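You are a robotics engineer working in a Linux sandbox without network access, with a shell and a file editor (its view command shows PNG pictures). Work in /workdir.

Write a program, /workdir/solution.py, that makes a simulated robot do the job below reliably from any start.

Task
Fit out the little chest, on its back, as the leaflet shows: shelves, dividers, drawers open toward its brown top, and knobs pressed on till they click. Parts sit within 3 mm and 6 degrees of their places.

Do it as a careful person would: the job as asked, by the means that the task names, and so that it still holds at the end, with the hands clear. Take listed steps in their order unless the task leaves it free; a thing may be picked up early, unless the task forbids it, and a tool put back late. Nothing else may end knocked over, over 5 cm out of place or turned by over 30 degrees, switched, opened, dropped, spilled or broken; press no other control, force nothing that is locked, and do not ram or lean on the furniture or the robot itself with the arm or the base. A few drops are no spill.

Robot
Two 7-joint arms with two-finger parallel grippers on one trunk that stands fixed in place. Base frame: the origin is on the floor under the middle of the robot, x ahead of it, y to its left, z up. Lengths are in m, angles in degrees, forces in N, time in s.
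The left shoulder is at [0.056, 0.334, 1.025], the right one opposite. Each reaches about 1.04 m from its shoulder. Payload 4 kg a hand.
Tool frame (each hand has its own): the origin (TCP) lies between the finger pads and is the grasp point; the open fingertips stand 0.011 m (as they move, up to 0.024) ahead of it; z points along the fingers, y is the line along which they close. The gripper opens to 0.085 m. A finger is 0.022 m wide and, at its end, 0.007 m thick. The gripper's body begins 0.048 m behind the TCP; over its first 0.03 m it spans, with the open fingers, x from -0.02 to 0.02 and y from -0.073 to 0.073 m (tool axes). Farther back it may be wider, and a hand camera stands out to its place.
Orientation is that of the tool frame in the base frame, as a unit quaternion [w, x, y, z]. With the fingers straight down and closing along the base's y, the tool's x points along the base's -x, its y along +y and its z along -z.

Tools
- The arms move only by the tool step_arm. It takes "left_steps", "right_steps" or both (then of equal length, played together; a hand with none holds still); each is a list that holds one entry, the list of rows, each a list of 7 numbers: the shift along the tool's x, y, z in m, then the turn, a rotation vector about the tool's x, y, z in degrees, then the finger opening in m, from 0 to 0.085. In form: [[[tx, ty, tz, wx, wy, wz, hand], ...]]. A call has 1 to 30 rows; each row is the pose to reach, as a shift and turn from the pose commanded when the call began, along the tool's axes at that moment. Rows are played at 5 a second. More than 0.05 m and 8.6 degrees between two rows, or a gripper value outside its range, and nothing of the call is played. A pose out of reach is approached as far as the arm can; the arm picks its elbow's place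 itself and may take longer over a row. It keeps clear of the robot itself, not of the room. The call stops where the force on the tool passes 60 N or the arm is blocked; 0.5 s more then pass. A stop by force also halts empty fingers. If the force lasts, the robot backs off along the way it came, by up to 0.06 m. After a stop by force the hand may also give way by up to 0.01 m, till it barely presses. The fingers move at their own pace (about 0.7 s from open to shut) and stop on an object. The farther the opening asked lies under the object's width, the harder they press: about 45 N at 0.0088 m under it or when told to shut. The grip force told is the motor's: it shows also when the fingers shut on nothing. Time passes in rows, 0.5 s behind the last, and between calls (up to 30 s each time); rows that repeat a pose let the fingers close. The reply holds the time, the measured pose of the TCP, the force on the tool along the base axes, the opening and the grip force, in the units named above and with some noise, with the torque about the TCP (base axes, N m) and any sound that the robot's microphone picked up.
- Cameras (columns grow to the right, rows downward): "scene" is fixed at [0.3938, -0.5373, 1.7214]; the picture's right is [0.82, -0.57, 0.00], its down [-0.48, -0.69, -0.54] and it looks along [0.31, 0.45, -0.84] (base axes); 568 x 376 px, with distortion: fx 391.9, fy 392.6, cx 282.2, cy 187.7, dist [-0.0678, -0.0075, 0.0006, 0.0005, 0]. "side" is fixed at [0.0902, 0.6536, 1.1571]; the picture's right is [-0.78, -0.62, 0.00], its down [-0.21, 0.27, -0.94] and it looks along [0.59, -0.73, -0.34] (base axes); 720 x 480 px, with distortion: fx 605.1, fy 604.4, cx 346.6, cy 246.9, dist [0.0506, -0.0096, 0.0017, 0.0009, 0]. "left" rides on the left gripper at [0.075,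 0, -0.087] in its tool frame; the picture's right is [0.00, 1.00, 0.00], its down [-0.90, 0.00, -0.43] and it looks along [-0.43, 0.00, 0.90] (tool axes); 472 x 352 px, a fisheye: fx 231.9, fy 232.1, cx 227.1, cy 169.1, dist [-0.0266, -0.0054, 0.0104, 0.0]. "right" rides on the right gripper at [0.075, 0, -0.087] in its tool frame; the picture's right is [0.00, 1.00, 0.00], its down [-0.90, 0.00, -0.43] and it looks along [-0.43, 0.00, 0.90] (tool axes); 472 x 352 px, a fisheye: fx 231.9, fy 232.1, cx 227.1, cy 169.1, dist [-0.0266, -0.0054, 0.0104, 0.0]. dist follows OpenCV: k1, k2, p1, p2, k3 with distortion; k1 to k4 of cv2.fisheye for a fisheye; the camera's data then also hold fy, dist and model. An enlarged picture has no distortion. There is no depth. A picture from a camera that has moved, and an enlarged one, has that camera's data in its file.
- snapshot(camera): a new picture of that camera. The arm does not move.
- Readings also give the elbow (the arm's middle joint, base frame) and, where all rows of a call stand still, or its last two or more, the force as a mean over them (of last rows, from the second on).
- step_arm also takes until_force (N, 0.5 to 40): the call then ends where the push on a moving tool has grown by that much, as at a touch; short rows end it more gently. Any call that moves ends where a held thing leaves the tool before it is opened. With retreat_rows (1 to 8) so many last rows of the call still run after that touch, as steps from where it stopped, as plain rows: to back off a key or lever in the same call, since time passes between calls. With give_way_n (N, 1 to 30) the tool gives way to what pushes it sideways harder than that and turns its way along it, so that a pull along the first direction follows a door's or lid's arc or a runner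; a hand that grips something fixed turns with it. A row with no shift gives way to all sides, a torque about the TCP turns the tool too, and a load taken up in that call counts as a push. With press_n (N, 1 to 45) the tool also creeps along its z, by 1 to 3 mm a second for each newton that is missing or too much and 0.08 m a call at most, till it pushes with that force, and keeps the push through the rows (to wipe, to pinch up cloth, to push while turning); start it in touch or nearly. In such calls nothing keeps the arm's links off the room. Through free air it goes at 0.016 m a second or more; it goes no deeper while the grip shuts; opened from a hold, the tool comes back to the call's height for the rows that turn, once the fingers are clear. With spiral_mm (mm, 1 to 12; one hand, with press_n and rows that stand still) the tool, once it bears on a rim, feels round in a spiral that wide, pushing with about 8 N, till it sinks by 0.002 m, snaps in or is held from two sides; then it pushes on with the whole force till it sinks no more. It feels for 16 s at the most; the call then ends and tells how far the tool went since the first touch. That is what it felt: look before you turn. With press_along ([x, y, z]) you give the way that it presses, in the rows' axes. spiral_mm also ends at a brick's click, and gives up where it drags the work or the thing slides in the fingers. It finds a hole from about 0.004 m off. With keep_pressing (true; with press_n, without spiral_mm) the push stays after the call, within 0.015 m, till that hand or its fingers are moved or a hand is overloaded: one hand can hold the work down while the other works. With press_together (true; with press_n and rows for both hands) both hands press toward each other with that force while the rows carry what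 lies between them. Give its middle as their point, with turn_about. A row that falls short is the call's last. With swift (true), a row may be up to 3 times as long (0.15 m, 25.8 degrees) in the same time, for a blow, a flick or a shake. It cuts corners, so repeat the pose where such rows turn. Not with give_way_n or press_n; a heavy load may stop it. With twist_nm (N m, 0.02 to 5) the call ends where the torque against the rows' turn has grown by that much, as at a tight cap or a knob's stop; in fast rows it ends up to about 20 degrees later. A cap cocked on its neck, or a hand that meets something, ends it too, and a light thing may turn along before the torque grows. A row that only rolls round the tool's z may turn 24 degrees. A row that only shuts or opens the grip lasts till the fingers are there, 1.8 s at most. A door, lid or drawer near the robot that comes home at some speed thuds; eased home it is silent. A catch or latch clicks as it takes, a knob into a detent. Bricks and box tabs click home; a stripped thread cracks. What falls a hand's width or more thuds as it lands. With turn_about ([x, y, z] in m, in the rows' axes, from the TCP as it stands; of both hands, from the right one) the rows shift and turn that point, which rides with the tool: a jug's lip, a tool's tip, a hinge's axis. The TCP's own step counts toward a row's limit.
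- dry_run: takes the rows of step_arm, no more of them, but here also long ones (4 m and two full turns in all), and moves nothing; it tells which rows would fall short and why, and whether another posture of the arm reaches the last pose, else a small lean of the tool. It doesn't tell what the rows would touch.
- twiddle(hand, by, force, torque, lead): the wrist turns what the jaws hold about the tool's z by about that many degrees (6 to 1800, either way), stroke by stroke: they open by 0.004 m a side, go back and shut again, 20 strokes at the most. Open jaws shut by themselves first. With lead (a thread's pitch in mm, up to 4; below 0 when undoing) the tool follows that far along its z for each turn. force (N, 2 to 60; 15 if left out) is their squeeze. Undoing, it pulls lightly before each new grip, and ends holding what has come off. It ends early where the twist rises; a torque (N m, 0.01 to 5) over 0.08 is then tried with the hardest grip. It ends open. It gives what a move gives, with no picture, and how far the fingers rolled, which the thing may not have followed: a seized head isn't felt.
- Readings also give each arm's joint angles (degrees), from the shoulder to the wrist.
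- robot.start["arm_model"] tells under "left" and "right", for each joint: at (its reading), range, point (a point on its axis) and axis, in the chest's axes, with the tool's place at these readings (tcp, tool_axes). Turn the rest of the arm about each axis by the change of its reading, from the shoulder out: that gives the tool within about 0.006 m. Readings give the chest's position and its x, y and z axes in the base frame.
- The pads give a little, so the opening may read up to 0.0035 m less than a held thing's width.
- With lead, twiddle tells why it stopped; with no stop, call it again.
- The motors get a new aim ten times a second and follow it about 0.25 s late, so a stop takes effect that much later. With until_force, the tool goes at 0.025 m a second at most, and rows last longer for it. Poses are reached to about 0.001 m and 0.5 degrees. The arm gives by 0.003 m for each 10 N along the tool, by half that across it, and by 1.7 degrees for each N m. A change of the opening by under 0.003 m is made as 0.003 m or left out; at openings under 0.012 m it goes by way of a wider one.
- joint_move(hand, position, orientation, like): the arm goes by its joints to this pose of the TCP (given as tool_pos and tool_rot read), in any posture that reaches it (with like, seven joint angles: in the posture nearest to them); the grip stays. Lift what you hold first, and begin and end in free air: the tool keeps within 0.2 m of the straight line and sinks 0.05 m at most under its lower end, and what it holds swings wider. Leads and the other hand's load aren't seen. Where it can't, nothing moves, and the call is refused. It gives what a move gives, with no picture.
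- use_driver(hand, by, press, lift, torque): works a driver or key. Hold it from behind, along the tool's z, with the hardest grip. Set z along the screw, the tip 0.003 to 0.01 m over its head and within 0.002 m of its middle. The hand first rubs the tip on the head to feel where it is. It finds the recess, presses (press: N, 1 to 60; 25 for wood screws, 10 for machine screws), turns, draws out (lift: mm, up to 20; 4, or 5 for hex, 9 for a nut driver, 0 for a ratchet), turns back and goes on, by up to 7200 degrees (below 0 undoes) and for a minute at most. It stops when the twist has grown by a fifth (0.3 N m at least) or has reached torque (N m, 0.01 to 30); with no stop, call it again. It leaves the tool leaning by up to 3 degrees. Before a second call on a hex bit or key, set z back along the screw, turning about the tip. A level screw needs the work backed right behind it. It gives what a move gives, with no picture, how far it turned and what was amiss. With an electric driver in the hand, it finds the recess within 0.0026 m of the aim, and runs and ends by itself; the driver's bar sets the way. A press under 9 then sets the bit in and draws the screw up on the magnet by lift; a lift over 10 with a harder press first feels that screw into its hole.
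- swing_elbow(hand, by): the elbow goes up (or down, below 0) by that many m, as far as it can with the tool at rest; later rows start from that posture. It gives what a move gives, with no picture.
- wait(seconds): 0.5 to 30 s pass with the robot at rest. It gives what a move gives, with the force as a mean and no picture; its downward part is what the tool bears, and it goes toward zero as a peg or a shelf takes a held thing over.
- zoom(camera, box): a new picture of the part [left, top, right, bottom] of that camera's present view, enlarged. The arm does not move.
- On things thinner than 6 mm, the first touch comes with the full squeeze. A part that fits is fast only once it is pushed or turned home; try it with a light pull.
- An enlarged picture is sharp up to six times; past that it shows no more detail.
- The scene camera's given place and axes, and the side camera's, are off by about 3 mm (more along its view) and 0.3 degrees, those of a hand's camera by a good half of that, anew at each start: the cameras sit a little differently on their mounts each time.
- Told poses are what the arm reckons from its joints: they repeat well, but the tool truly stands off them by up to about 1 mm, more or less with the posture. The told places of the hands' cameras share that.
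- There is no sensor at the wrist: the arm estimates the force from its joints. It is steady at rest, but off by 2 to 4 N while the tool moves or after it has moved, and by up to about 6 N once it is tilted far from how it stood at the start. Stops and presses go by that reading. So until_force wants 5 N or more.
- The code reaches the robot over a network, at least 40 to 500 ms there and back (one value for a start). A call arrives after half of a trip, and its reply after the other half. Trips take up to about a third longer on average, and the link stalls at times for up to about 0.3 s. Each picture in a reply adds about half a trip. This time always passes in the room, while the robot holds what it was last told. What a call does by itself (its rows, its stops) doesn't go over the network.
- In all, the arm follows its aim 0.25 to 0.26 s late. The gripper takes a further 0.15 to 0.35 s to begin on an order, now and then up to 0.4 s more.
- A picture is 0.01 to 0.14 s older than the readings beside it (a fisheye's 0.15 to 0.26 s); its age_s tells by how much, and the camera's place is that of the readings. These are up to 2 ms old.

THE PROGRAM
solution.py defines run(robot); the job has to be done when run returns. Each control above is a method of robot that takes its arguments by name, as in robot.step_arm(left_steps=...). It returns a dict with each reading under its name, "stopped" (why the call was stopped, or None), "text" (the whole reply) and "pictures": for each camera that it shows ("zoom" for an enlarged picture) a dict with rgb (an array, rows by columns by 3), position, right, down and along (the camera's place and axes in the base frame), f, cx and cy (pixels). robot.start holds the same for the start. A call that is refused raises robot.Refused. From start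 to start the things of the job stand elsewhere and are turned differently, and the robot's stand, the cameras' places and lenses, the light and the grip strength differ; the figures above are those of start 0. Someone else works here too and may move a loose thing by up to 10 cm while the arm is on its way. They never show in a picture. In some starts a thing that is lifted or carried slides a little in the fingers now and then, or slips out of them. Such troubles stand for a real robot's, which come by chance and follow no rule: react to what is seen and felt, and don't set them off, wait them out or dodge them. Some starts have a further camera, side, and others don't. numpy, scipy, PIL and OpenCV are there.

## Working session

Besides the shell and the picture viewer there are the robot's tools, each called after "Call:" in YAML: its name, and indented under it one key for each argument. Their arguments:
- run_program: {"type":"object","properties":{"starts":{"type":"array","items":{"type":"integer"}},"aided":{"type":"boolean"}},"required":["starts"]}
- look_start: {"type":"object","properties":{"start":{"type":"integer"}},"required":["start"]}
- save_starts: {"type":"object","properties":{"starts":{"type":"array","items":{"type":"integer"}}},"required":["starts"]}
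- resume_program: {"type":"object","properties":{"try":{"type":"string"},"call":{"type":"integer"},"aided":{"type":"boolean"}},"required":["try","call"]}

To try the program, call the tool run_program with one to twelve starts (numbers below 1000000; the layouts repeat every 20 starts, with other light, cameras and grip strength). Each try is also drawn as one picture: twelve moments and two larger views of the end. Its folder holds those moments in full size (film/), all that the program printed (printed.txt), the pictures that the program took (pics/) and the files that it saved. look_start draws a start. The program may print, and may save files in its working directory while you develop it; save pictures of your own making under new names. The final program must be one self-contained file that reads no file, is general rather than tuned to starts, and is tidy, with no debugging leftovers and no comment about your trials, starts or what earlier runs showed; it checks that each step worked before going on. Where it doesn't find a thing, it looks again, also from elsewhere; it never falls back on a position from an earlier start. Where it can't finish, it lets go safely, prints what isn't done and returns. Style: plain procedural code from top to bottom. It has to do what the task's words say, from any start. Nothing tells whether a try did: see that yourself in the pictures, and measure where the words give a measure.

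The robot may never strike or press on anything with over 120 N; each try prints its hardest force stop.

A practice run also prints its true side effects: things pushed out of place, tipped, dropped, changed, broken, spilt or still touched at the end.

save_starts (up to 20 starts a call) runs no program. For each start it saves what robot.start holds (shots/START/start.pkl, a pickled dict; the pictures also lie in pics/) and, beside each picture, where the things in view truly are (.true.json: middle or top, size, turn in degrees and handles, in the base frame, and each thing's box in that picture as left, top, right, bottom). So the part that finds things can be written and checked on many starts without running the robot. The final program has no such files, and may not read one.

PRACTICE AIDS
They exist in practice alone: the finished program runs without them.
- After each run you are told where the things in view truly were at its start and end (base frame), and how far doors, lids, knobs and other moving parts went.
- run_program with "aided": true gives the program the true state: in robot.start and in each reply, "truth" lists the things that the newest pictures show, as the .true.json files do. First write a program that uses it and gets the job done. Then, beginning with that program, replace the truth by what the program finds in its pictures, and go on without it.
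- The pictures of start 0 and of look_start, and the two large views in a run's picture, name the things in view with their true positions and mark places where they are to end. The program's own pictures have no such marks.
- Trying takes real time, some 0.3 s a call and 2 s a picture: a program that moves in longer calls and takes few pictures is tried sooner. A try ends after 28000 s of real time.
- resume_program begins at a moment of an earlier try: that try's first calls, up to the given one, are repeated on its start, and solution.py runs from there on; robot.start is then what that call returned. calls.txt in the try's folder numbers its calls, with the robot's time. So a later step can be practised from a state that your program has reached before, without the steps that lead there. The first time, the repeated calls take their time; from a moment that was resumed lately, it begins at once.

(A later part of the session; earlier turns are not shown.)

View /workdir/sheet_019_start4205.png

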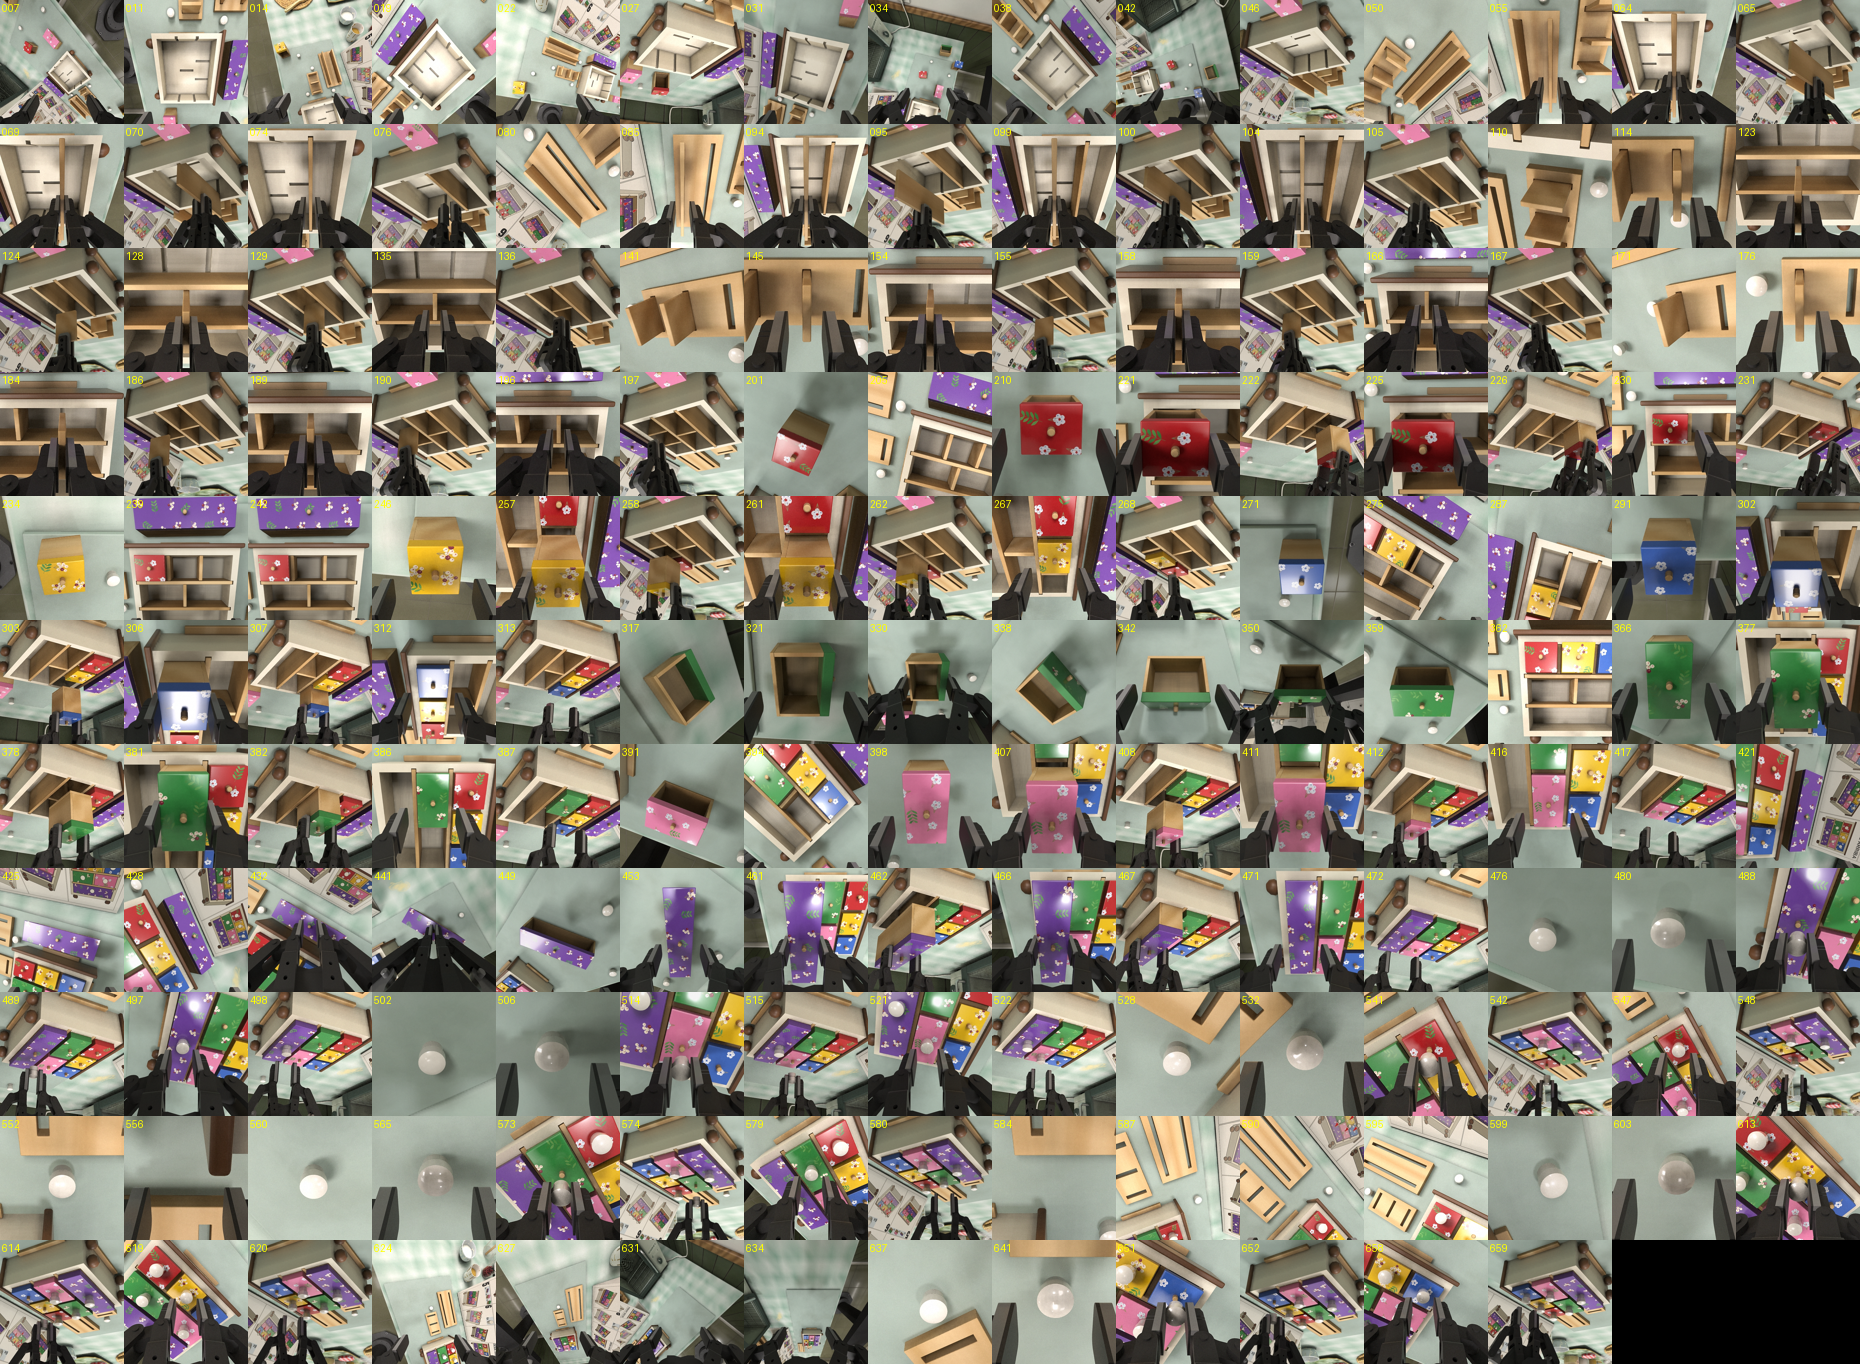

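View /workdir/sheet_019_start4208.png

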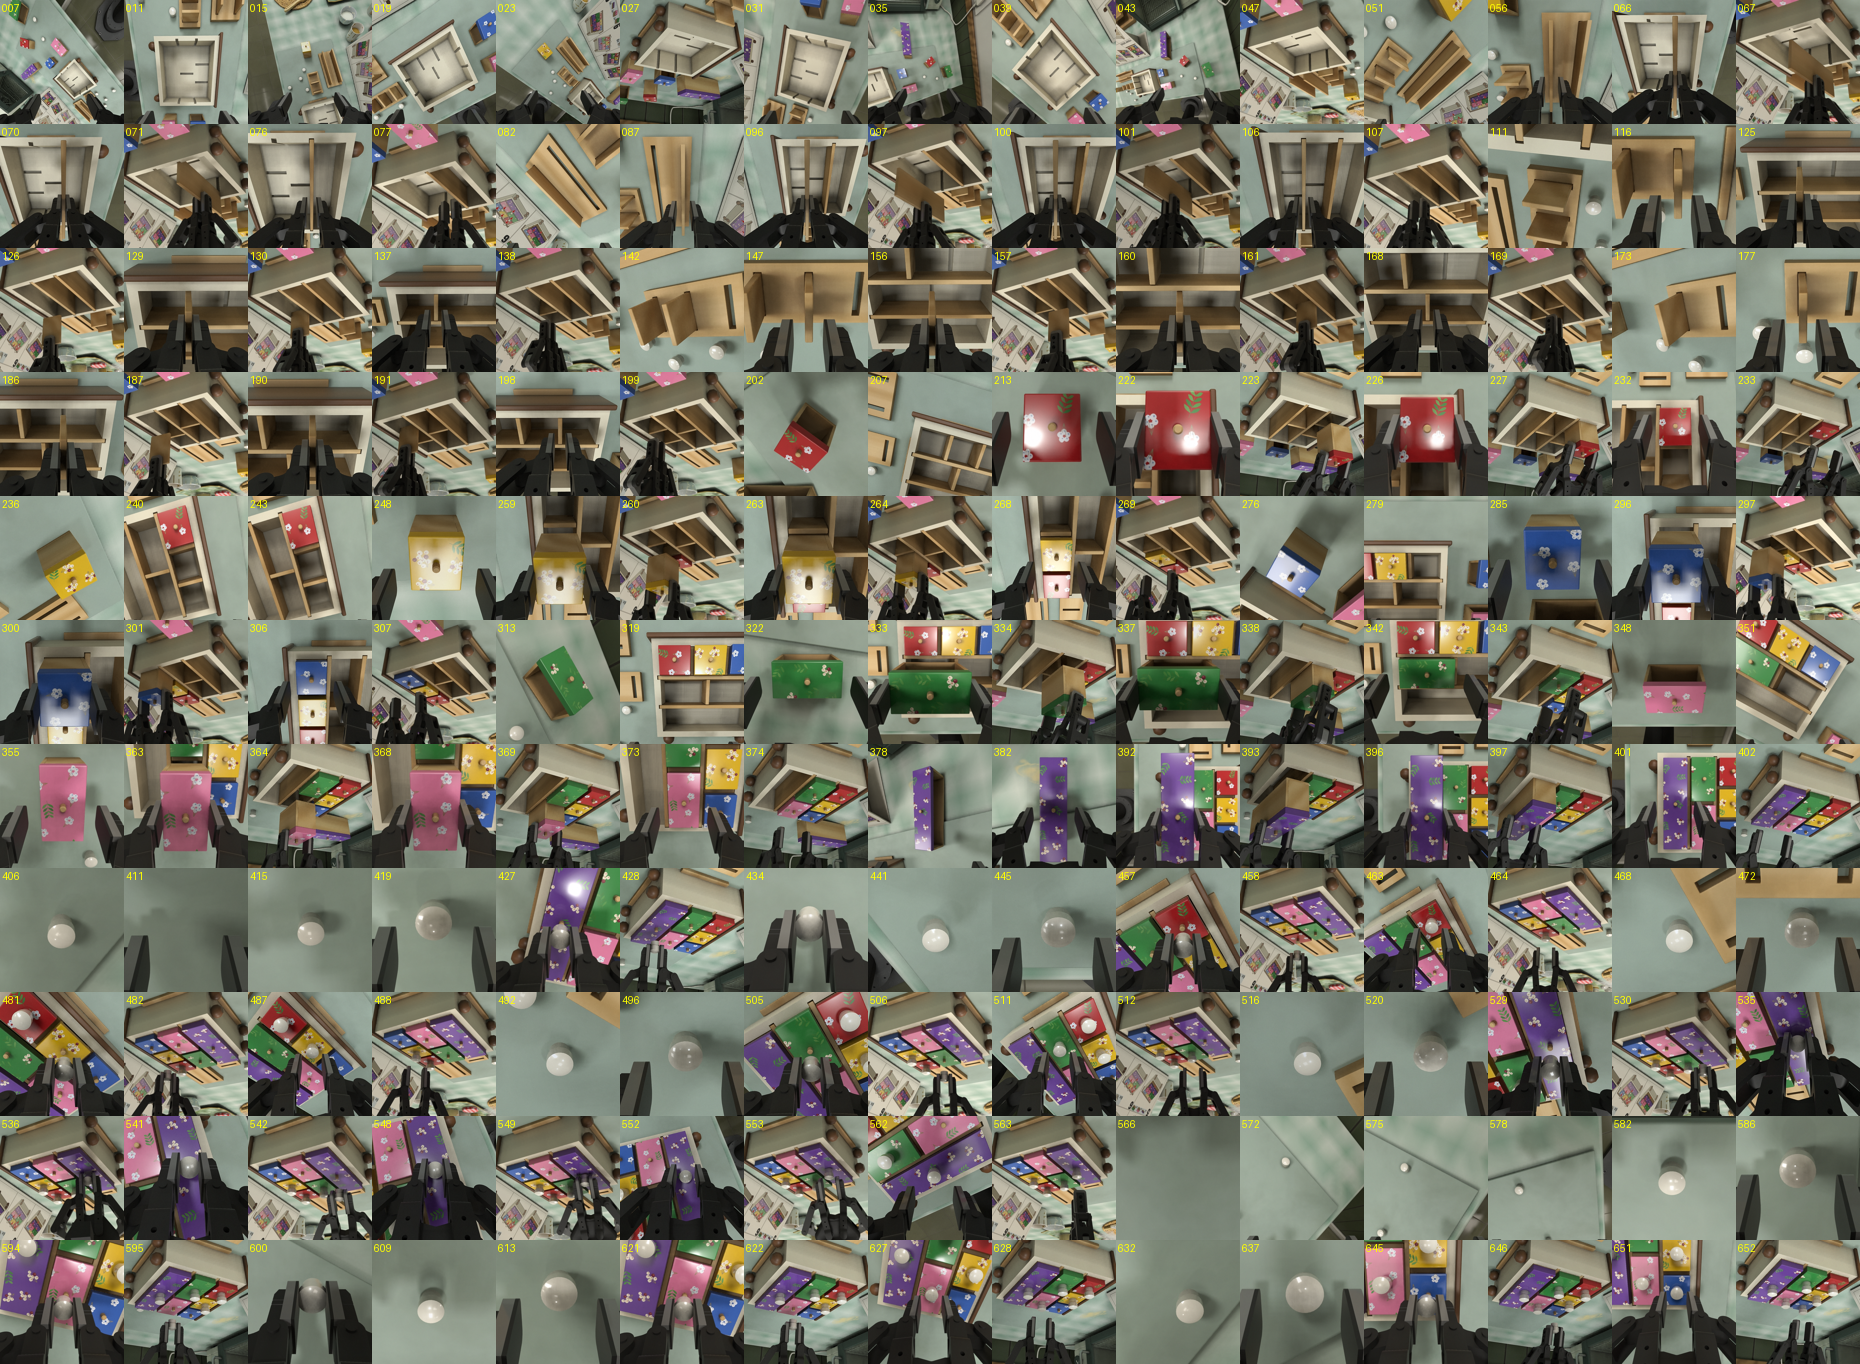

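```bash
cd /workdir && python3 - <<'EOF'
from PIL import Image, ImageDraw
ns=['427','428','434','529','530','535','536','541','542','548','549','552','553','562','563','594','595','600']
W=310
im=Image.new('RGB',(W*6,W*3)); dr=ImageDraw.Draw(im)
for i,n in enumerate(ns):
    p=Image.open(f'runs/019_start4208/pics/{n}_zoom.png').convert('RGB'); p.thumbnail((W,W)); im.paste(p,((i%6)*W,(i//6)*W)); dr.text(((i%6)*W+2,(i//6)*W+2),n,fill=(255,255,0))
im.save('knobs_4208.png')
EOF
sed -n 1690,1782p solution.py; sed -n 1842,2005p solution.py
```

```text
def rise(hand, by):
    """Lift the load straight up, or draw the fingers out from round a part."""
    start, heights = S.aim[hand], np.r_[np.arange(0.004, by, 0.008), by, by]
    play(hand, list(within_reach(hand, raised(start, heights) if S.load[hand] else withdrawn(start, heights[:, None]))))


def let_go(hand):
    """Open the fingers a little and lift them clear."""
    load, S.load[hand] = S.load[hand], None
    load.part.pose = squared(load.part, tool(hand) @ load.hold)
    load.part.spot, load.part.adrift = load.part.pose[:3, 3], False
    grip(hand, min(load.width + SLACK, FULL_OPEN))
    rise(hand, 0.035)


def lost(hand):
    """Whether the hand is without a load; one that has slipped out is to be looked for under the hand."""
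    load = S.load[hand]
    if load and not holding(hand):
        S.load[hand], load.part.pose, load.part.spot = None, None, (tool(hand) @ load.hold)[:3, 3]
        load.part.spot[2] = S.chest[2, 3] - 0.03
        rise(hand, 0.04)
    return S.load[hand] is None


def close_on(hand, part, goal, hold, width):
    """Reach to a pose and shut the fingers on the part; False, with the fingers open, if they don't get it."""
    move(hand, goal, step=0.005, rest=1, until_force=10)
    miss, opening = difference(goal, tool(hand))[:3], S.opening[hand]
    if np.linalg.norm(miss) < 0.0045:
        if 0.75 * width - 0.0025 < grip(hand, 0) < width + 0.004:
            S.load[hand] = SimpleNamespace(part=part, hold=shifted(hold, -miss * (1, 0, 1)), width=width)
            return True
        grip(hand, opening)
    return False


def take(part, job):
    """Pick a part up; False if it isn't where it was or the fingers don't get it."""
    hand, part.pose = job.hand, job.source
    part.misses += 1
    if not travel(hand, withdrawn(part.pose @ job.gripping, 0.03), open_for(job.width, job.slack)):
        return False
    view = picture(hand, corners(part, part.pose, 0.015))
    flat = None if part.adrift else rested(part, part.pose)
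    spread = leeway(part, part.pose, flat is not None) * (0.25 if part.adrift else 1)
    pose, backing = fit(part.looks, part.pose, [view], spread, around(part), flat, (0.003, 0.002, 0.001, 0.0006))
    if backing < 0.55:
        pose, backing = polish(part.looks, pose, [view], spread, around(part), part.pose if flat is None else flat)
    if backing < max(0.56 - 0.06 * part.misses, 0.3):
        return False
    part.pose, goal = pose, pose @ job.gripping
    move(hand, withdrawn(goal, 0.018))
    if not close_on(hand, part, goal, inverse(job.carrying), job.width):
        rise(hand, 0.03)
        return False
    set_racked(part, False)
    part.misses = 0
    rise(hand, 0.016)
    return not lost(hand)


def check_hold(hand, views):
    """Find from the pictures how the load sits in the fingers, also where it has slid or swung; False if it doesn't show."""
    load, T = S.load[hand], views[0].fix @ tool(hand)
    looks, expected, blockers = load.part.looks, T @ load.hold, in_sight_line(hand)
    closing = np.abs(load.hold[1, :3])
    spread = np.r_[0.0015 - 0.0012 * closing, 0.15 + closing]
    pose, backing = fit(looks, expected, views, spread, blockers)
    if backing < 0.68:
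        step = min(np.degrees(0.004 / np.linalg.norm(load.part.half)), 10)
        slides = grid(np.arange(-0.009, 0.0091, 0.0015), [0], np.arange(-0.006, 0.0151, 0.0015))
        pinch = frame((fingertip(load.width) - 0.007) * Z)
        slips = frame(slides[:, None], about(Y, np.arange(-90, 90.1, step))).reshape(-1, 4, 4)
        poses = T @ pinch @ slips @ inverse(pinch) @ load.hold
        spread = np.r_[0.002 - 0.0016 * closing, 0.5 + step * closing]
        starts = [expected] + sift(looks, poses, views, 0.002, None, 40 if load.part.kind == "knob" else 10, 0.002)
        slid = max((fit(looks, start, views, spread, blockers) for start in starts), key=lambda found: found[1])
        slid = polish(looks, slid[0], views, spread, blockers)
        if slid[1] > backing + 0.07:
            pose, backing = slid
    if backing > 0.5:
        load.hold = inverse(T) @ pose
    return backing > 0.5


def setting_cost(hand, places):
    """The cost of setting the load down at each of the places, as it now sits in the fingers."""
    load = S.load[hand]
    return taking_cost(hand, load.part, places, inverse(load.hold)[None], np.array([load.width]))[:, 0]


def lay_down(hand, goal):
def in_sight_line(hand, but=None):
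    """What may hide things while the hand works at the chest."""
    return chest_boxes(S.chest) + loose_boxes(but) + hand_at(tool(hand), S.reading[hand + "_grip_width"])


def both_views(hand, points):
    """Pictures of the points from the working hand and, with the whole chest, from the other."""
    stand_by(other(hand), watch_pose(other(hand)))
    load = S.load[hand]
    blockers = in_sight_line(hand) + (part_boxes(load.part, tool(hand) @ load.hold) if load else [])
    rim = carry(S.chest, grid((-OUTER[0], OUTER[0]), (-OUTER[1], OUTER[1]), [0]))
    return [aligned(picture(hand, points), blockers), aligned(picture(other(hand), np.r_[points, rim]), blockers)]


def host(seat):
    """The drawer whose peg a knob's seat is on."""
    drawers = [part for part in S.parts if part.kind == "drawer" and part.placed]
    return min(drawers, key=lambda part: apart(part.pose, seat.pose)[0])


def sight(hand, seat, goal):
    """Look at the load and its seat. Returns the tool's pose that would seat it and the load's pose, or None twice."""
    load = S.load[hand]
    part = load.part
    opening = corners(part, raised(goal, entry_height(part)), 0.0)[::2]
    views = both_views(hand, np.r_[corners(part, tool(hand) @ load.hold, 0.008), ball(opening.mean(0), 0.06), opening])
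    if lost(hand) or not check_hold(hand, views):
        return None, None
    pose = views[0].fix @ tool(hand) @ load.hold
    if part.kind == "knob":
        drawer = host(seat)
        drawer.pose, _ = fit(drawer.looks, drawer.pose, views, (0.001, 0.001, 0.001, 0.5, 0.5, 0.5),
                             in_sight_line(hand, drawer) + part_boxes(part, pose))
        seat.pose = drawer.pose @ frame(KNOB_SEAT * Z)
        goal = frame(seat.pose[:3, 3], goal[:3, :3])
    return inverse(views[0].fix) @ goal @ inverse(load.hold), pose


def line_up(hand, seat, goal):
    """Hold the load over its seat and look, till it hangs as it should. Returns the tool's pose that would seat it, or None."""
    load = S.load[hand]
    seated = goal @ inverse(load.hold)
    for _ in range(3):
        planned = seated
        if not travel(hand, raised(planned, entry_height(load.part) + HOVER)):
            break
        seated, _ = sight(hand, seat, goal)
        if seated is None or apart(seated, planned)[1] < 4:
            return seated
        way = SimpleNamespace(carrying=inverse(load.hold)[None], width=np.array([load.width]), makeshift=False)
        if np.isinf(fitting_cost(hand, load.part, goal[None], way)[0, 0]):
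            break
    return None


def feel_in(hand, seated, height, slack):
    """Tap round the estimate till the load sinks into an opening that lies so high over its seat and leaves that slack
    along the load's x and y. Returns the tool's pose that seats it from there, or None."""
    load = S.load[hand]
    place, lever = seated @ load.hold, np.radians(load.part.half[1::-1]) * (load.part.kind != "knob")
    errors = np.random.default_rng(2).normal(size=(700, 3)) * (0.0008, 0.0008, 0.25)

    def chance(tries):
        off = np.abs(tries[:, None] - errors)
        return (0.5 + 0.5 * np.tanh((slack - off[..., :2] - off[..., 2:] * lever) / 0.0003)).prod(-1)

    belief, offset, chances = np.ones(len(errors)), np.zeros(3), chance(errors)
    for taps in range(10):
        aim = place @ frame((*offset[:2], 0), about(Z, offset[2])) @ inverse(load.hold)
        above = raised(aim, height + 0.003)
        back = raised(S.aim[hand], max(above[2, 3] - S.aim[hand][2, 3], 0))
        tap = raised(aim, height + np.array([0.003, 0, -PECK, -PECK]))
        rows = straight(S.aim[hand], back) + straight(back, above, 0.007) + list(tap)
        if not play(hand, rows, touching=True) or lost(hand):
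            return None
        reached = difference(place, tool(hand) @ load.hold)
        if reached[2] - height + PECK < (0.0007 + 0.0001 * taps if load.part.kind == "knob" else 0.00135):
            return aim
        belief *= 1 - 0.85 * chance(reached[None, [0, 1, 5]])[0]
        offset = errors[(chances @ belief).argmax()]
    return None


def sink(hand, goal, force=12, step=0.005):
    """Lower the tool to the goal or till it bears; tells how far above the goal it is."""
    move(hand, goal, step=step, rest=1, touching=True, until_force=force)
    return tool(hand)[2, 3] - goal[2, 3]


def press_till_click(hand, seated):
    """Push down ever harder till the knob clicks; False if it doesn't."""
    for force in (16, 26, 36):
        sink(hand, raised(seated, -0.0005 * force), force, 0.0015)
        if S.clicked:
            break
    return S.clicked


def entered(part, pose, seat):
    """Whether a part at that pose is in a seat or has begun to enter it."""
    off = difference(seat.pose, alike_poses(part, pose)[:, None] @ frame(R=about(Z, (0, 180)))).reshape(-1, 6)
    straight_in = (np.hypot(off[:, 0], off[:, 1]) < 0.0045) & (np.linalg.norm(off[:, 3:], axis=1) < 12)
    return (straight_in & (off[:, 2] < entry_height(part) - 0.002)).any()


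def slide_in(hand, seat, goal, seated):
    """Bring the load from above its seat down to where the fingers can let it go; False if it doesn't get there."""
    load = S.load[hand]
    part, entry = load.part, entry_height(load.part)
    slack = {"shelf": (0.0015, 0.0004), "divider": (0.0007, 1), "knob": (0.0011, 0.0011)}.get(part.name, (0.0008, 0.0008))
    seated = feel_in(hand, seated, entry, slack)
    if part.kind == "knob":
        if S.clicked or seated is not None and press_till_click(hand, seated):
            return True
        _, pose = sight(hand, seat, goal)
        return pose is not None and entered(part, pose, seat)
    if seated is None or sink(hand, raised(seated, entry - 0.012)) > 0.003 or lost(hand):
        return False
    centred, pose = sight(hand, seat, goal)
    if pose is None or corners(part, inverse(goal) @ pose)[::2, 2].max() + part.half[2] > entry - 0.005:
        return False
    if part.name == "divider":
        if sink(hand, raised(seated, SLOT + 0.003)) > 0.002 or lost(hand):
            return False
        seated = feel_in(hand, seated, SLOT, (1, 0.0004))
        if seated is None:
            return False
    if part.kind == "drawer":
        seated = shifted(centred, 0.0006 * S.chest[:3, 1])
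    spare = min(spare_height(part, seated[None], np.array([load.width]))[0], 0.03)
    return sink(hand, raised(seated, spare or -0.001)) < (0.004 if part.name == "divider" else 0.02)


def best_fit(part, poses, views, blockers):
    """The best of the fits that start from the poses, or None if the part shows at none."""
    fits = [fit(part.looks, pose, views, (0.001, 0.001, 0.002, 0.5, 0.5, 0.5), blockers) for pose in poses]
    pose, backing = max(fits, key=lambda found: found[1])
    return pose if backing > 0.45 else None


def reach_in(part, poses, by):
    """Take shut fingers to just above the handiest of the poses, from which they are to push the part by a vector."""
    room = pushing_room(poses, by, obstacles(part))
    cost = np.array([strain(hand, raised(poses, 0.02)) + 300 * (0.008 - room) + apart(poses, S.aim[hand])[0] for hand in HANDS])
    h, k = np.unravel_index(cost.argmin(), cost.shape)
    return (HANDS[h], poses[k]) if travel(HANDS[h], raised(poses[k], 0.02), 0) else (None, None)


def push_home(part, seat):
    """Press a part down onto its seat with shut fingers, and tell which hand did it."""
    spot = carry(part.pose, np.array([(0.016 * (part.kind == "drawer"), 0, part.half[2])]))[0]
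    by = (seat.pose[2, 3] - part.pose[2, 3]) * Z
    hand, pose = reach_in(part, shifted(pointing(), spot), by)
    if hand:
        move(hand, raised(pose, 0.006))
        if part.kind == "knob":
            press_till_click(hand, shifted(pose, by))
        else:
            sink(hand, shifted(pose, by - 0.006 * Z), 15, 0.003)
        rise(hand, 0.04)
        grip(hand, 0.04, False)
    return hand
```

View /workdir/knobs_4208.png

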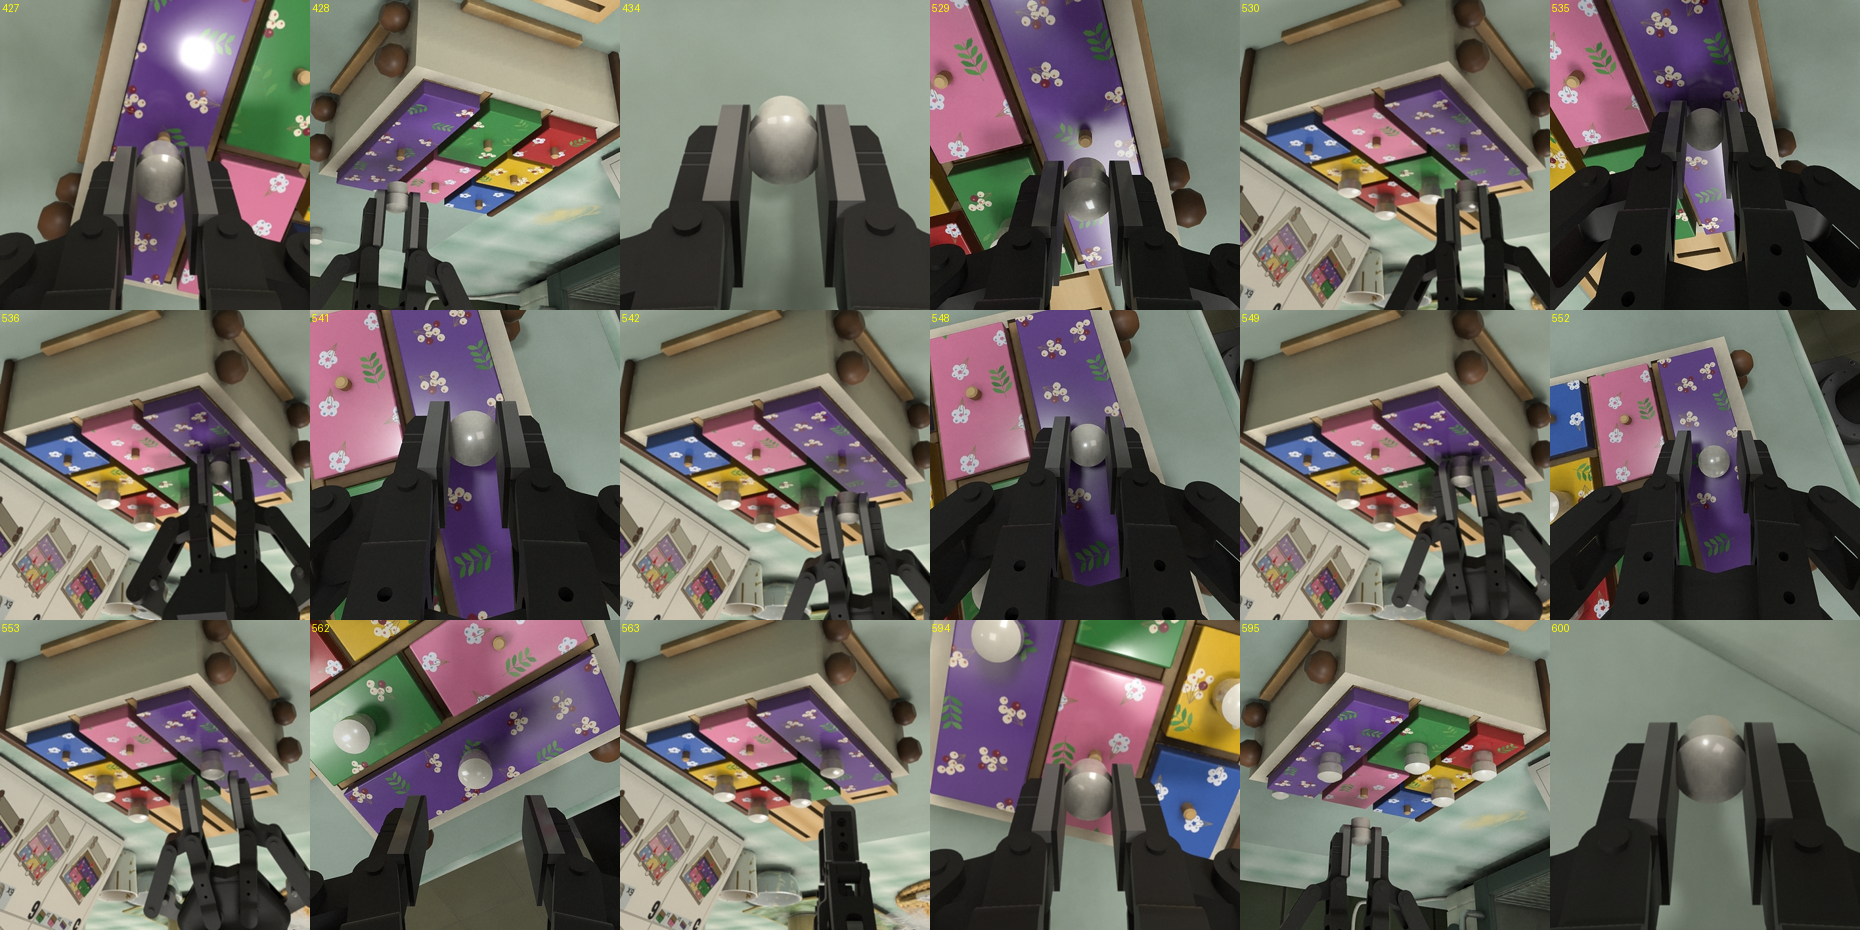

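```bash
cd /workdir && cat build.sh && cat src/z_debug.py | head -70 && ls runs/018_start137 && grep -n "hold" runs/018_start137/log.txt | tail -12 | cut -c1-220; grep -n "log(" src/e_work.py | cut -c1-200
```

```text
#!/bin/bash
cd /workdir
if [ "$1" = final ]; then cat src/[a-y]_*.py | grep -v '#DBG$' > solution.py; else cat src/[a-z]_*.py > solution.py; fi
python3 -m py_compile solution.py && wc -l solution.py


# ---- development aids
import pickle, sys, time, warnings
warnings.filterwarnings("ignore", "Gimbal")
np.set_printoptions(suppress=True, linewidth=220)
VIEWS = []
CPU = [time.process_time()]
CALLS = [0]
LOG = []
def log(*a):
    if not LOG: LOG.append(open("log.txt", "w"))
    print("[%3d %6.1f c%5.1f]" % (CALLS[0], S.reading.get("time", 0) if hasattr(S, "reading") else 0, time.process_time() - CPU[0]), *a, flush=True, file=LOG[0])
def pstr(T):
    return "None" if T is None else "%s %s" % (np.round(T[:3, 3] * 1000, 1), np.round(Rotation.from_matrix(T[:3, :3]).as_euler("xyz", degrees=True), 1))
def dstr(A, B):
    d = difference(A, B)
    return "(%.2f %.2f %.2f | %.2f %.2f %.2f)" % (*(d[:3] * 1000), *d[3:])
def log_move(hand, aim, n, touching, options):
    CALLS[0] += 1
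    r = S.reading; T = tool(hand)
    extra = [l for l in LAST["reply"]["text"].split("\n") if not l.startswith(("left_", "right_", "time", "chest", "left joints", "right joints", "stops so"))]
    q = r[hand + "_joint angles"]
    log("   .", hand[0], "n%d" % n, np.round(T[:3, 3], 3), "err", np.round((T[:3, 3] - aim[:3, 3]) * 1000, 1), "%.1f" % apart(T, aim)[1], "F", r[hand + "_force"], "M", r[hand + "_wrist_torque"],
        "w%.1f" % (1000 * r[hand + "_grip_width"]), "q", [int(q[i]) for i in (2, 3, 4, 5, 6)], "ey%.2f" % r[hand + "_elbow"][1], "T" if touching else "", options or "", extra or "")
def log_view(view):
    CALLS[0] += 1
    view.n = len(VIEWS)
    VIEWS.append(dict({k: v for k, v in vars(view).items() if k not in ("maps", "rgb", "known_edges", "known_faces")}, tools={h: tool(h) for h in HANDS}, widths={h: S.reading[h + "_grip_width"] for h in HANDS},
                      parts=[(p.name, p.pose, p.placed, not p.racked) for p in S.parts], racks={k: r.pose for k, r in S.racks.items()},
                      load={h: l and (next(i for i, p in enumerate(S.parts) if p is l.part), l.hold, l.width) for h, l in S.load.items()}))
    log("   . view", view.n, view.hand, "f%.0f" % view.f)
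    with open("views.pkl", "wb") as f:
        pickle.dump(dict(views=VIEWS, mount=S.mount, shoulder=S.shoulder, mount_error=S.mount_error, arm_error=S.arm_error, chest=S.chest, bench=S.bench), f)
LAST = {}
def log_reply(reply):
    LAST["reply"] = reply
    CALLS[0] += reply is not S.reading
def log_solve(step, res, weight, pixel):
    LAST.update(step=step, res=res, weight=weight, pixel=pixel)
CAND = []
def log_candidate(part, pose, backing, alike):
    CAND.append((part.name, pose, backing, alike))
def log_part(what, part):
    log(what, part.name, pstr(part.pose), [(round(float(b), 2), round(float(l), 2)) for _, _, b, l in CAND[-6:]]); CAND.clear()
def log_job(part, job):
    if not job: return log("JOB", part.name, job)
    g, e = job.source @ job.gripping, job.target @ job.carrying
    log("JOB", part.name, job.hand, "cost 0 w%.0f tilt %.0f,%.0f" % (job.width * 1000, np.degrees(np.arccos(min(1, -g[2, 2]))), np.degrees(np.arccos(min(1, -e[2, 2])))), "PASS" if job.passing else "seat" if job.seat else "STAGE", pstr(job.target))

DROP = 0
_swing = swing
def swing(hand, goal):
    load = S.load[hand]
    if DROP and load and not hasattr(load.part, "fell"):
        random = LAST.setdefault("random", np.random.default_rng(int(S.chest[0, 3] * 1e6)))
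        load.part.fell = True
        if random.random() < DROP:
            k = int(random.choice([0, 24, 24] + list(random.integers(25, size=4))))
            _swing(hand, swept(hand, S.aim[hand], goal)[k])
            log("DROPPING", load.part.name, k, pstr(tool(hand) @ load.hold))
            grip(hand, min(load.width + 0.012, FULL_OPEN)); grip(hand, 0)
            return False
    return _swing(hand, goal)
calls.txt
film
film.png
log.txt
pics
printed.txt
solution.py
views.pkl
580:[370  717.4 c218.3]    hold pink backing 0.77 (-0.67 -0.57 0.29 | -0.87 -0.05 0.17)
615:[396  762.4 c221.3]    hold pink backing 0.78 (0.07 0.51 -0.59 | 0.00 0.14 0.06)
623:[400  767.4 c221.5]    hold pink backing 0.76 (0.24 0.56 0.75 | 0.11 -0.26 0.10)
654:[421  808.7 c226.4]    hold purple backing 0.90 (1.25 -0.91 0.21 | -0.21 -0.08 0.05)
692:[450  862.8 c233.1]    hold purple backing 0.83 (-1.96 0.55 -0.06 | -0.18 -0.08 -0.01)
700:[454  867.8 c233.4]    hold purple backing 0.84 (-0.00 0.27 0.16 | 0.13 -0.03 0.04)
734:[476  908.7 c239.5]    hold knob backing 0.72 (1.55 -0.73 -0.10 | 0.01 1.10 0.00)
770:[499  953.9 c244.2]    hold knob backing 0.70 (1.45 -1.11 -0.07 | -0.00 1.02 0.00)
810:[525 1004.2 c248.5]    hold knob backing 0.80 (-0.25 -0.06 0.08 | 0.00 0.60 -0.00)
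846:[548 1046.1 c252.3]    hold knob backing 0.76 (0.27 0.10 -0.52 | -0.00 0.77 -0.00)
886:[573 1096.9 c255.5]    hold knob backing 0.70 (-0.66 0.08 -0.12 | -0.00 0.80 0.00)
922:[596 1141.9 c260.2]    hold knob backing 0.70 (-0.44 0.44 -0.05 | -0.00 1.09 0.00)
29:        log("LOST", load.part.name, np.round(load.part.spot, 3))  #DBG
58:    log("take", part.name, "backing %.2f" % backing, "moved", dstr(part.pose, pose), "flat", flat is not None)  #DBG
91:    log("   hold", load.part.name, "backing %.2f" % backing, dstr(expected, pose))  #DBG
197:        log("   host", drawer.name, "backing %.2f" % _, np.round((seat.pose[:3, 3] - goal[:3, 3]) * 1000, 1))  #DBG
240:        log("   peck", np.round(offset * (1000, 1000, 1), 2), "reached", np.round(reached * ((1000,) * 3 + (1,) * 3) - (0, 0, 1000 * (height - PECK), 0, 0, 0), 2))  #DBG
284:    log("   inside", pose is not None and dstr(goal, pose))  #DBG
303:    log("   best", part.name, np.round([b for _, b in fits], 2))  #DBG
344:    log("SHOVE", part.name, shift)  #DBG
363:            log("lean", "%.1f" % (1000 * lean), "found", float(pose is not None))  #DBG
381:        log("   seated?", part.name, dstr(goal, part.pose))  #DBG
453:    log("chest", pstr(S.chest), "arm", np.round(S.arm_error["left"] * 1000, 2), [dstr(np.eye(4), S.mount_error[h]) for h in HANDS])  #DBG
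457:    for part in S.parts: log("stock", part.name, pstr(part.pose))  #DBG
461:        log("DONE", name)  #DBG
```

```bash
cd /workdir && for d in runs/015_* runs/018_*; do echo -n "$(basename $d): "; grep "hold knob" $d/log.txt | sed -E 's/.*backing ([0-9.]+) \(([^|]*)\| *([-0-9.]+) ([-0-9.]+) .*/\1\/\4/' | tr '\n' ' '; echo; done; cp solution.py solution_final_v14.py; ./build.sh
```

```text
015_start100: 0.63/-0.58 0.72/0.91 0.73/0.93 0.71/1.14 0.71/0.68 0.72/1.15 
015_start102: 0.64/0.53 0.60/0.79 0.75/1.10 0.75/0.82 0.72/0.90 0.71/1.43 
015_start103: 0.65/0.59 0.70/1.63 0.58/1.03 0.75/0.30 0.71/0.89 0.74/0.79 
015_start105: 0.62/0.01 0.63/0.39 0.68/0.60 0.73/1.00 0.74/0.80 0.70/0.92 
015_start108: 0.67/0.93 0.68/0.60 0.72/0.84 0.75/0.73 0.68/0.71 0.73/0.94 
015_start109: 
015_start111: 0.67/0.83 0.70/1.14 0.75/0.85 0.64/0.82 0.75/1.08 0.70/0.71 
015_start113: 0.68/1.46 0.69/0.92 0.76/0.91 0.73/0.36 0.67/0.79 0.73/0.90 
015_start114: 0.66/0.68 0.65/1.13 0.73/0.94 0.70/0.80 0.76/0.94 0.76/0.75 
015_start116: 0.68/1.43 0.70/0.86 0.75/0.91 0.76/0.94 0.75/0.53 0.74/1.00 
015_start118: 0.68/1.39 0.73/0.69 0.75/0.93 0.72/1.30 0.73/0.70 0.78/0.89 
015_start119: 0.67/1.15 0.66/0.82 0.66/0.79 0.73/0.85 0.66/1.16 0.73/1.17 
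018_start120: 0.65/1.01 0.65/0.73 0.71/0.94 0.69/0.82 0.73/0.80 0.72/1.19 
018_start121: 0.66/0.58 0.78/-0.05 0.71/1.53 0.73/0.77 0.77/0.85 0.74/-0.87 0.70/-0.86 0.75/1.58 0.72/0.95 
018_start122: 0.69/0.98 0.49/-64.42 0.73/0.84 0.83/-0.71 0.74/1.04 0.76/0.83 0.70/0.34 0.70/0.86 0.74/0.82 0.70/0.78 
018_start124: 0.63/-0.07 0.67/0.52 0.73/0.99 0.72/0.89 0.73/0.93 0.68/0.82 
018_start125: 0.65/0.74 0.55/0.08 0.68/0.97 0.73/0.73 0.69/0.72 
018_start126: 0.71/0.73 0.74/0.98 0.76/1.12 0.74/0.93 0.77/1.13 0.74/1.02 
018_start127: 0.68/1.45 0.68/0.94 0.74/1.15 0.65/0.80 0.70/0.83 0.70/0.69 
018_start130: 0.67/0.58 0.61/0.90 0.75/0.55 0.74/0.51 0.67/0.46 0.71/0.34 
018_start132: 0.84/-0.34 0.69/0.77 0.73/0.63 0.75/1.07 0.67/0.81 0.80/-0.66 0.68/0.39 0.69/0.74 
018_start134: 0.69/1.48 0.74/0.87 0.75/0.51 0.76/0.76 0.81/0.95 0.71/0.20 0.75/0.98 
018_start135: 0.67/0.68 0.71/1.01 0.71/0.44 0.72/0.86 0.67/0.86 0.77/0.92 
018_start137: 0.72/1.10 0.70/1.02 0.80/0.60 0.76/0.77 0.70/0.80 0.70/1.09 
2236 solution.py
```

Call:
run_program:
  starts: [4208]

```text
start 4208: the program ran to its end; ended at 1125 s after 529 calls; force stops 0; side effects: none; picture: runs/021_start4208/film.png
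truly, at the start (base frame, m): chest shelf middle [0.715, 0.345, 0.794], turned -90.0 degrees; chest shelf middle [0.765, 0.345, 0.794], turned -90.0 degrees; chest divider middle [0.64, 0.335, 0.797], turned -90.0 degrees; chest divider middle [0.64, 0.29, 0.797], turned -90.0 degrees; chest divider middle [0.64, 0.245, 0.797], turned -90.0 degrees; red little drawer middle [0.691, -0.242, 0.803], turned 118.0 degrees; yellow little drawer middle [0.641, 0.465, 0.803], turned -94.0 degrees; blue little drawer middle [0.665, -0.07, 0.803], turned 0.0 degrees; green little drawer middle [0.604, -0.356, 0.794], turned 8.0 degrees; pink little drawer middle [0.57, -0.085, 0.803], turned -90.0 degrees; purple little drawer middle [0.826, -0.141, 0.801], turned 169.0 degrees; drawer knob middle [0.575, -0.277, 0.778], turned -150.0 degrees; drawer knob middle [0.611, -0.191, 0.778], turned -3.0 degrees; drawer knob middle [0.601, 0.374, 0.778], turned 17.0 degrees; drawer knob middle [0.505, 0.3, 0.778], turned 55.0 degrees; drawer knob middle [0.592, 0.266, 0.778], turned -65.0 degrees
truly, at the end (base frame, m): chest shelf middle [0.606, 0.101, 0.806], turned 90.0 degrees; chest shelf middle [0.655, 0.1, 0.806], turned 90.0 degrees; chest divider middle [0.679, 0.073, 0.803], turned -90.0 degrees; chest divider middle [0.63, 0.101, 0.803], turned -90.0 degrees; chest divider middle [0.679, 0.129, 0.803], turned -90.0 degrees; red little drawer middle [0.68, 0.156, 0.815], turned -90.0 degrees; yellow little drawer middle [0.68, 0.1, 0.815], turned -90.0 degrees; blue little drawer middle [0.68, 0.045, 0.815], turned -90.0 degrees; green little drawer middle [0.631, 0.143, 0.815], turned -90.0 degrees; pink little drawer middle [0.631, 0.059, 0.815], turned -90.0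 degrees; purple little drawer middle [0.581, 0.102, 0.815], turned -90.0 degrees; drawer knob middle [0.581, 0.102, 0.851], turned -57.0 degrees; drawer knob middle [0.631, 0.059, 0.851], turned 71.0 degrees; drawer knob middle [0.631, 0.143, 0.851], turned 110.0 degrees; drawer knob middle [0.68, 0.045, 0.851], turned 82.0 degrees; drawer knob middle [0.68, 0.156, 0.851], turned -6.0 degrees
The chest is fitted out.
```

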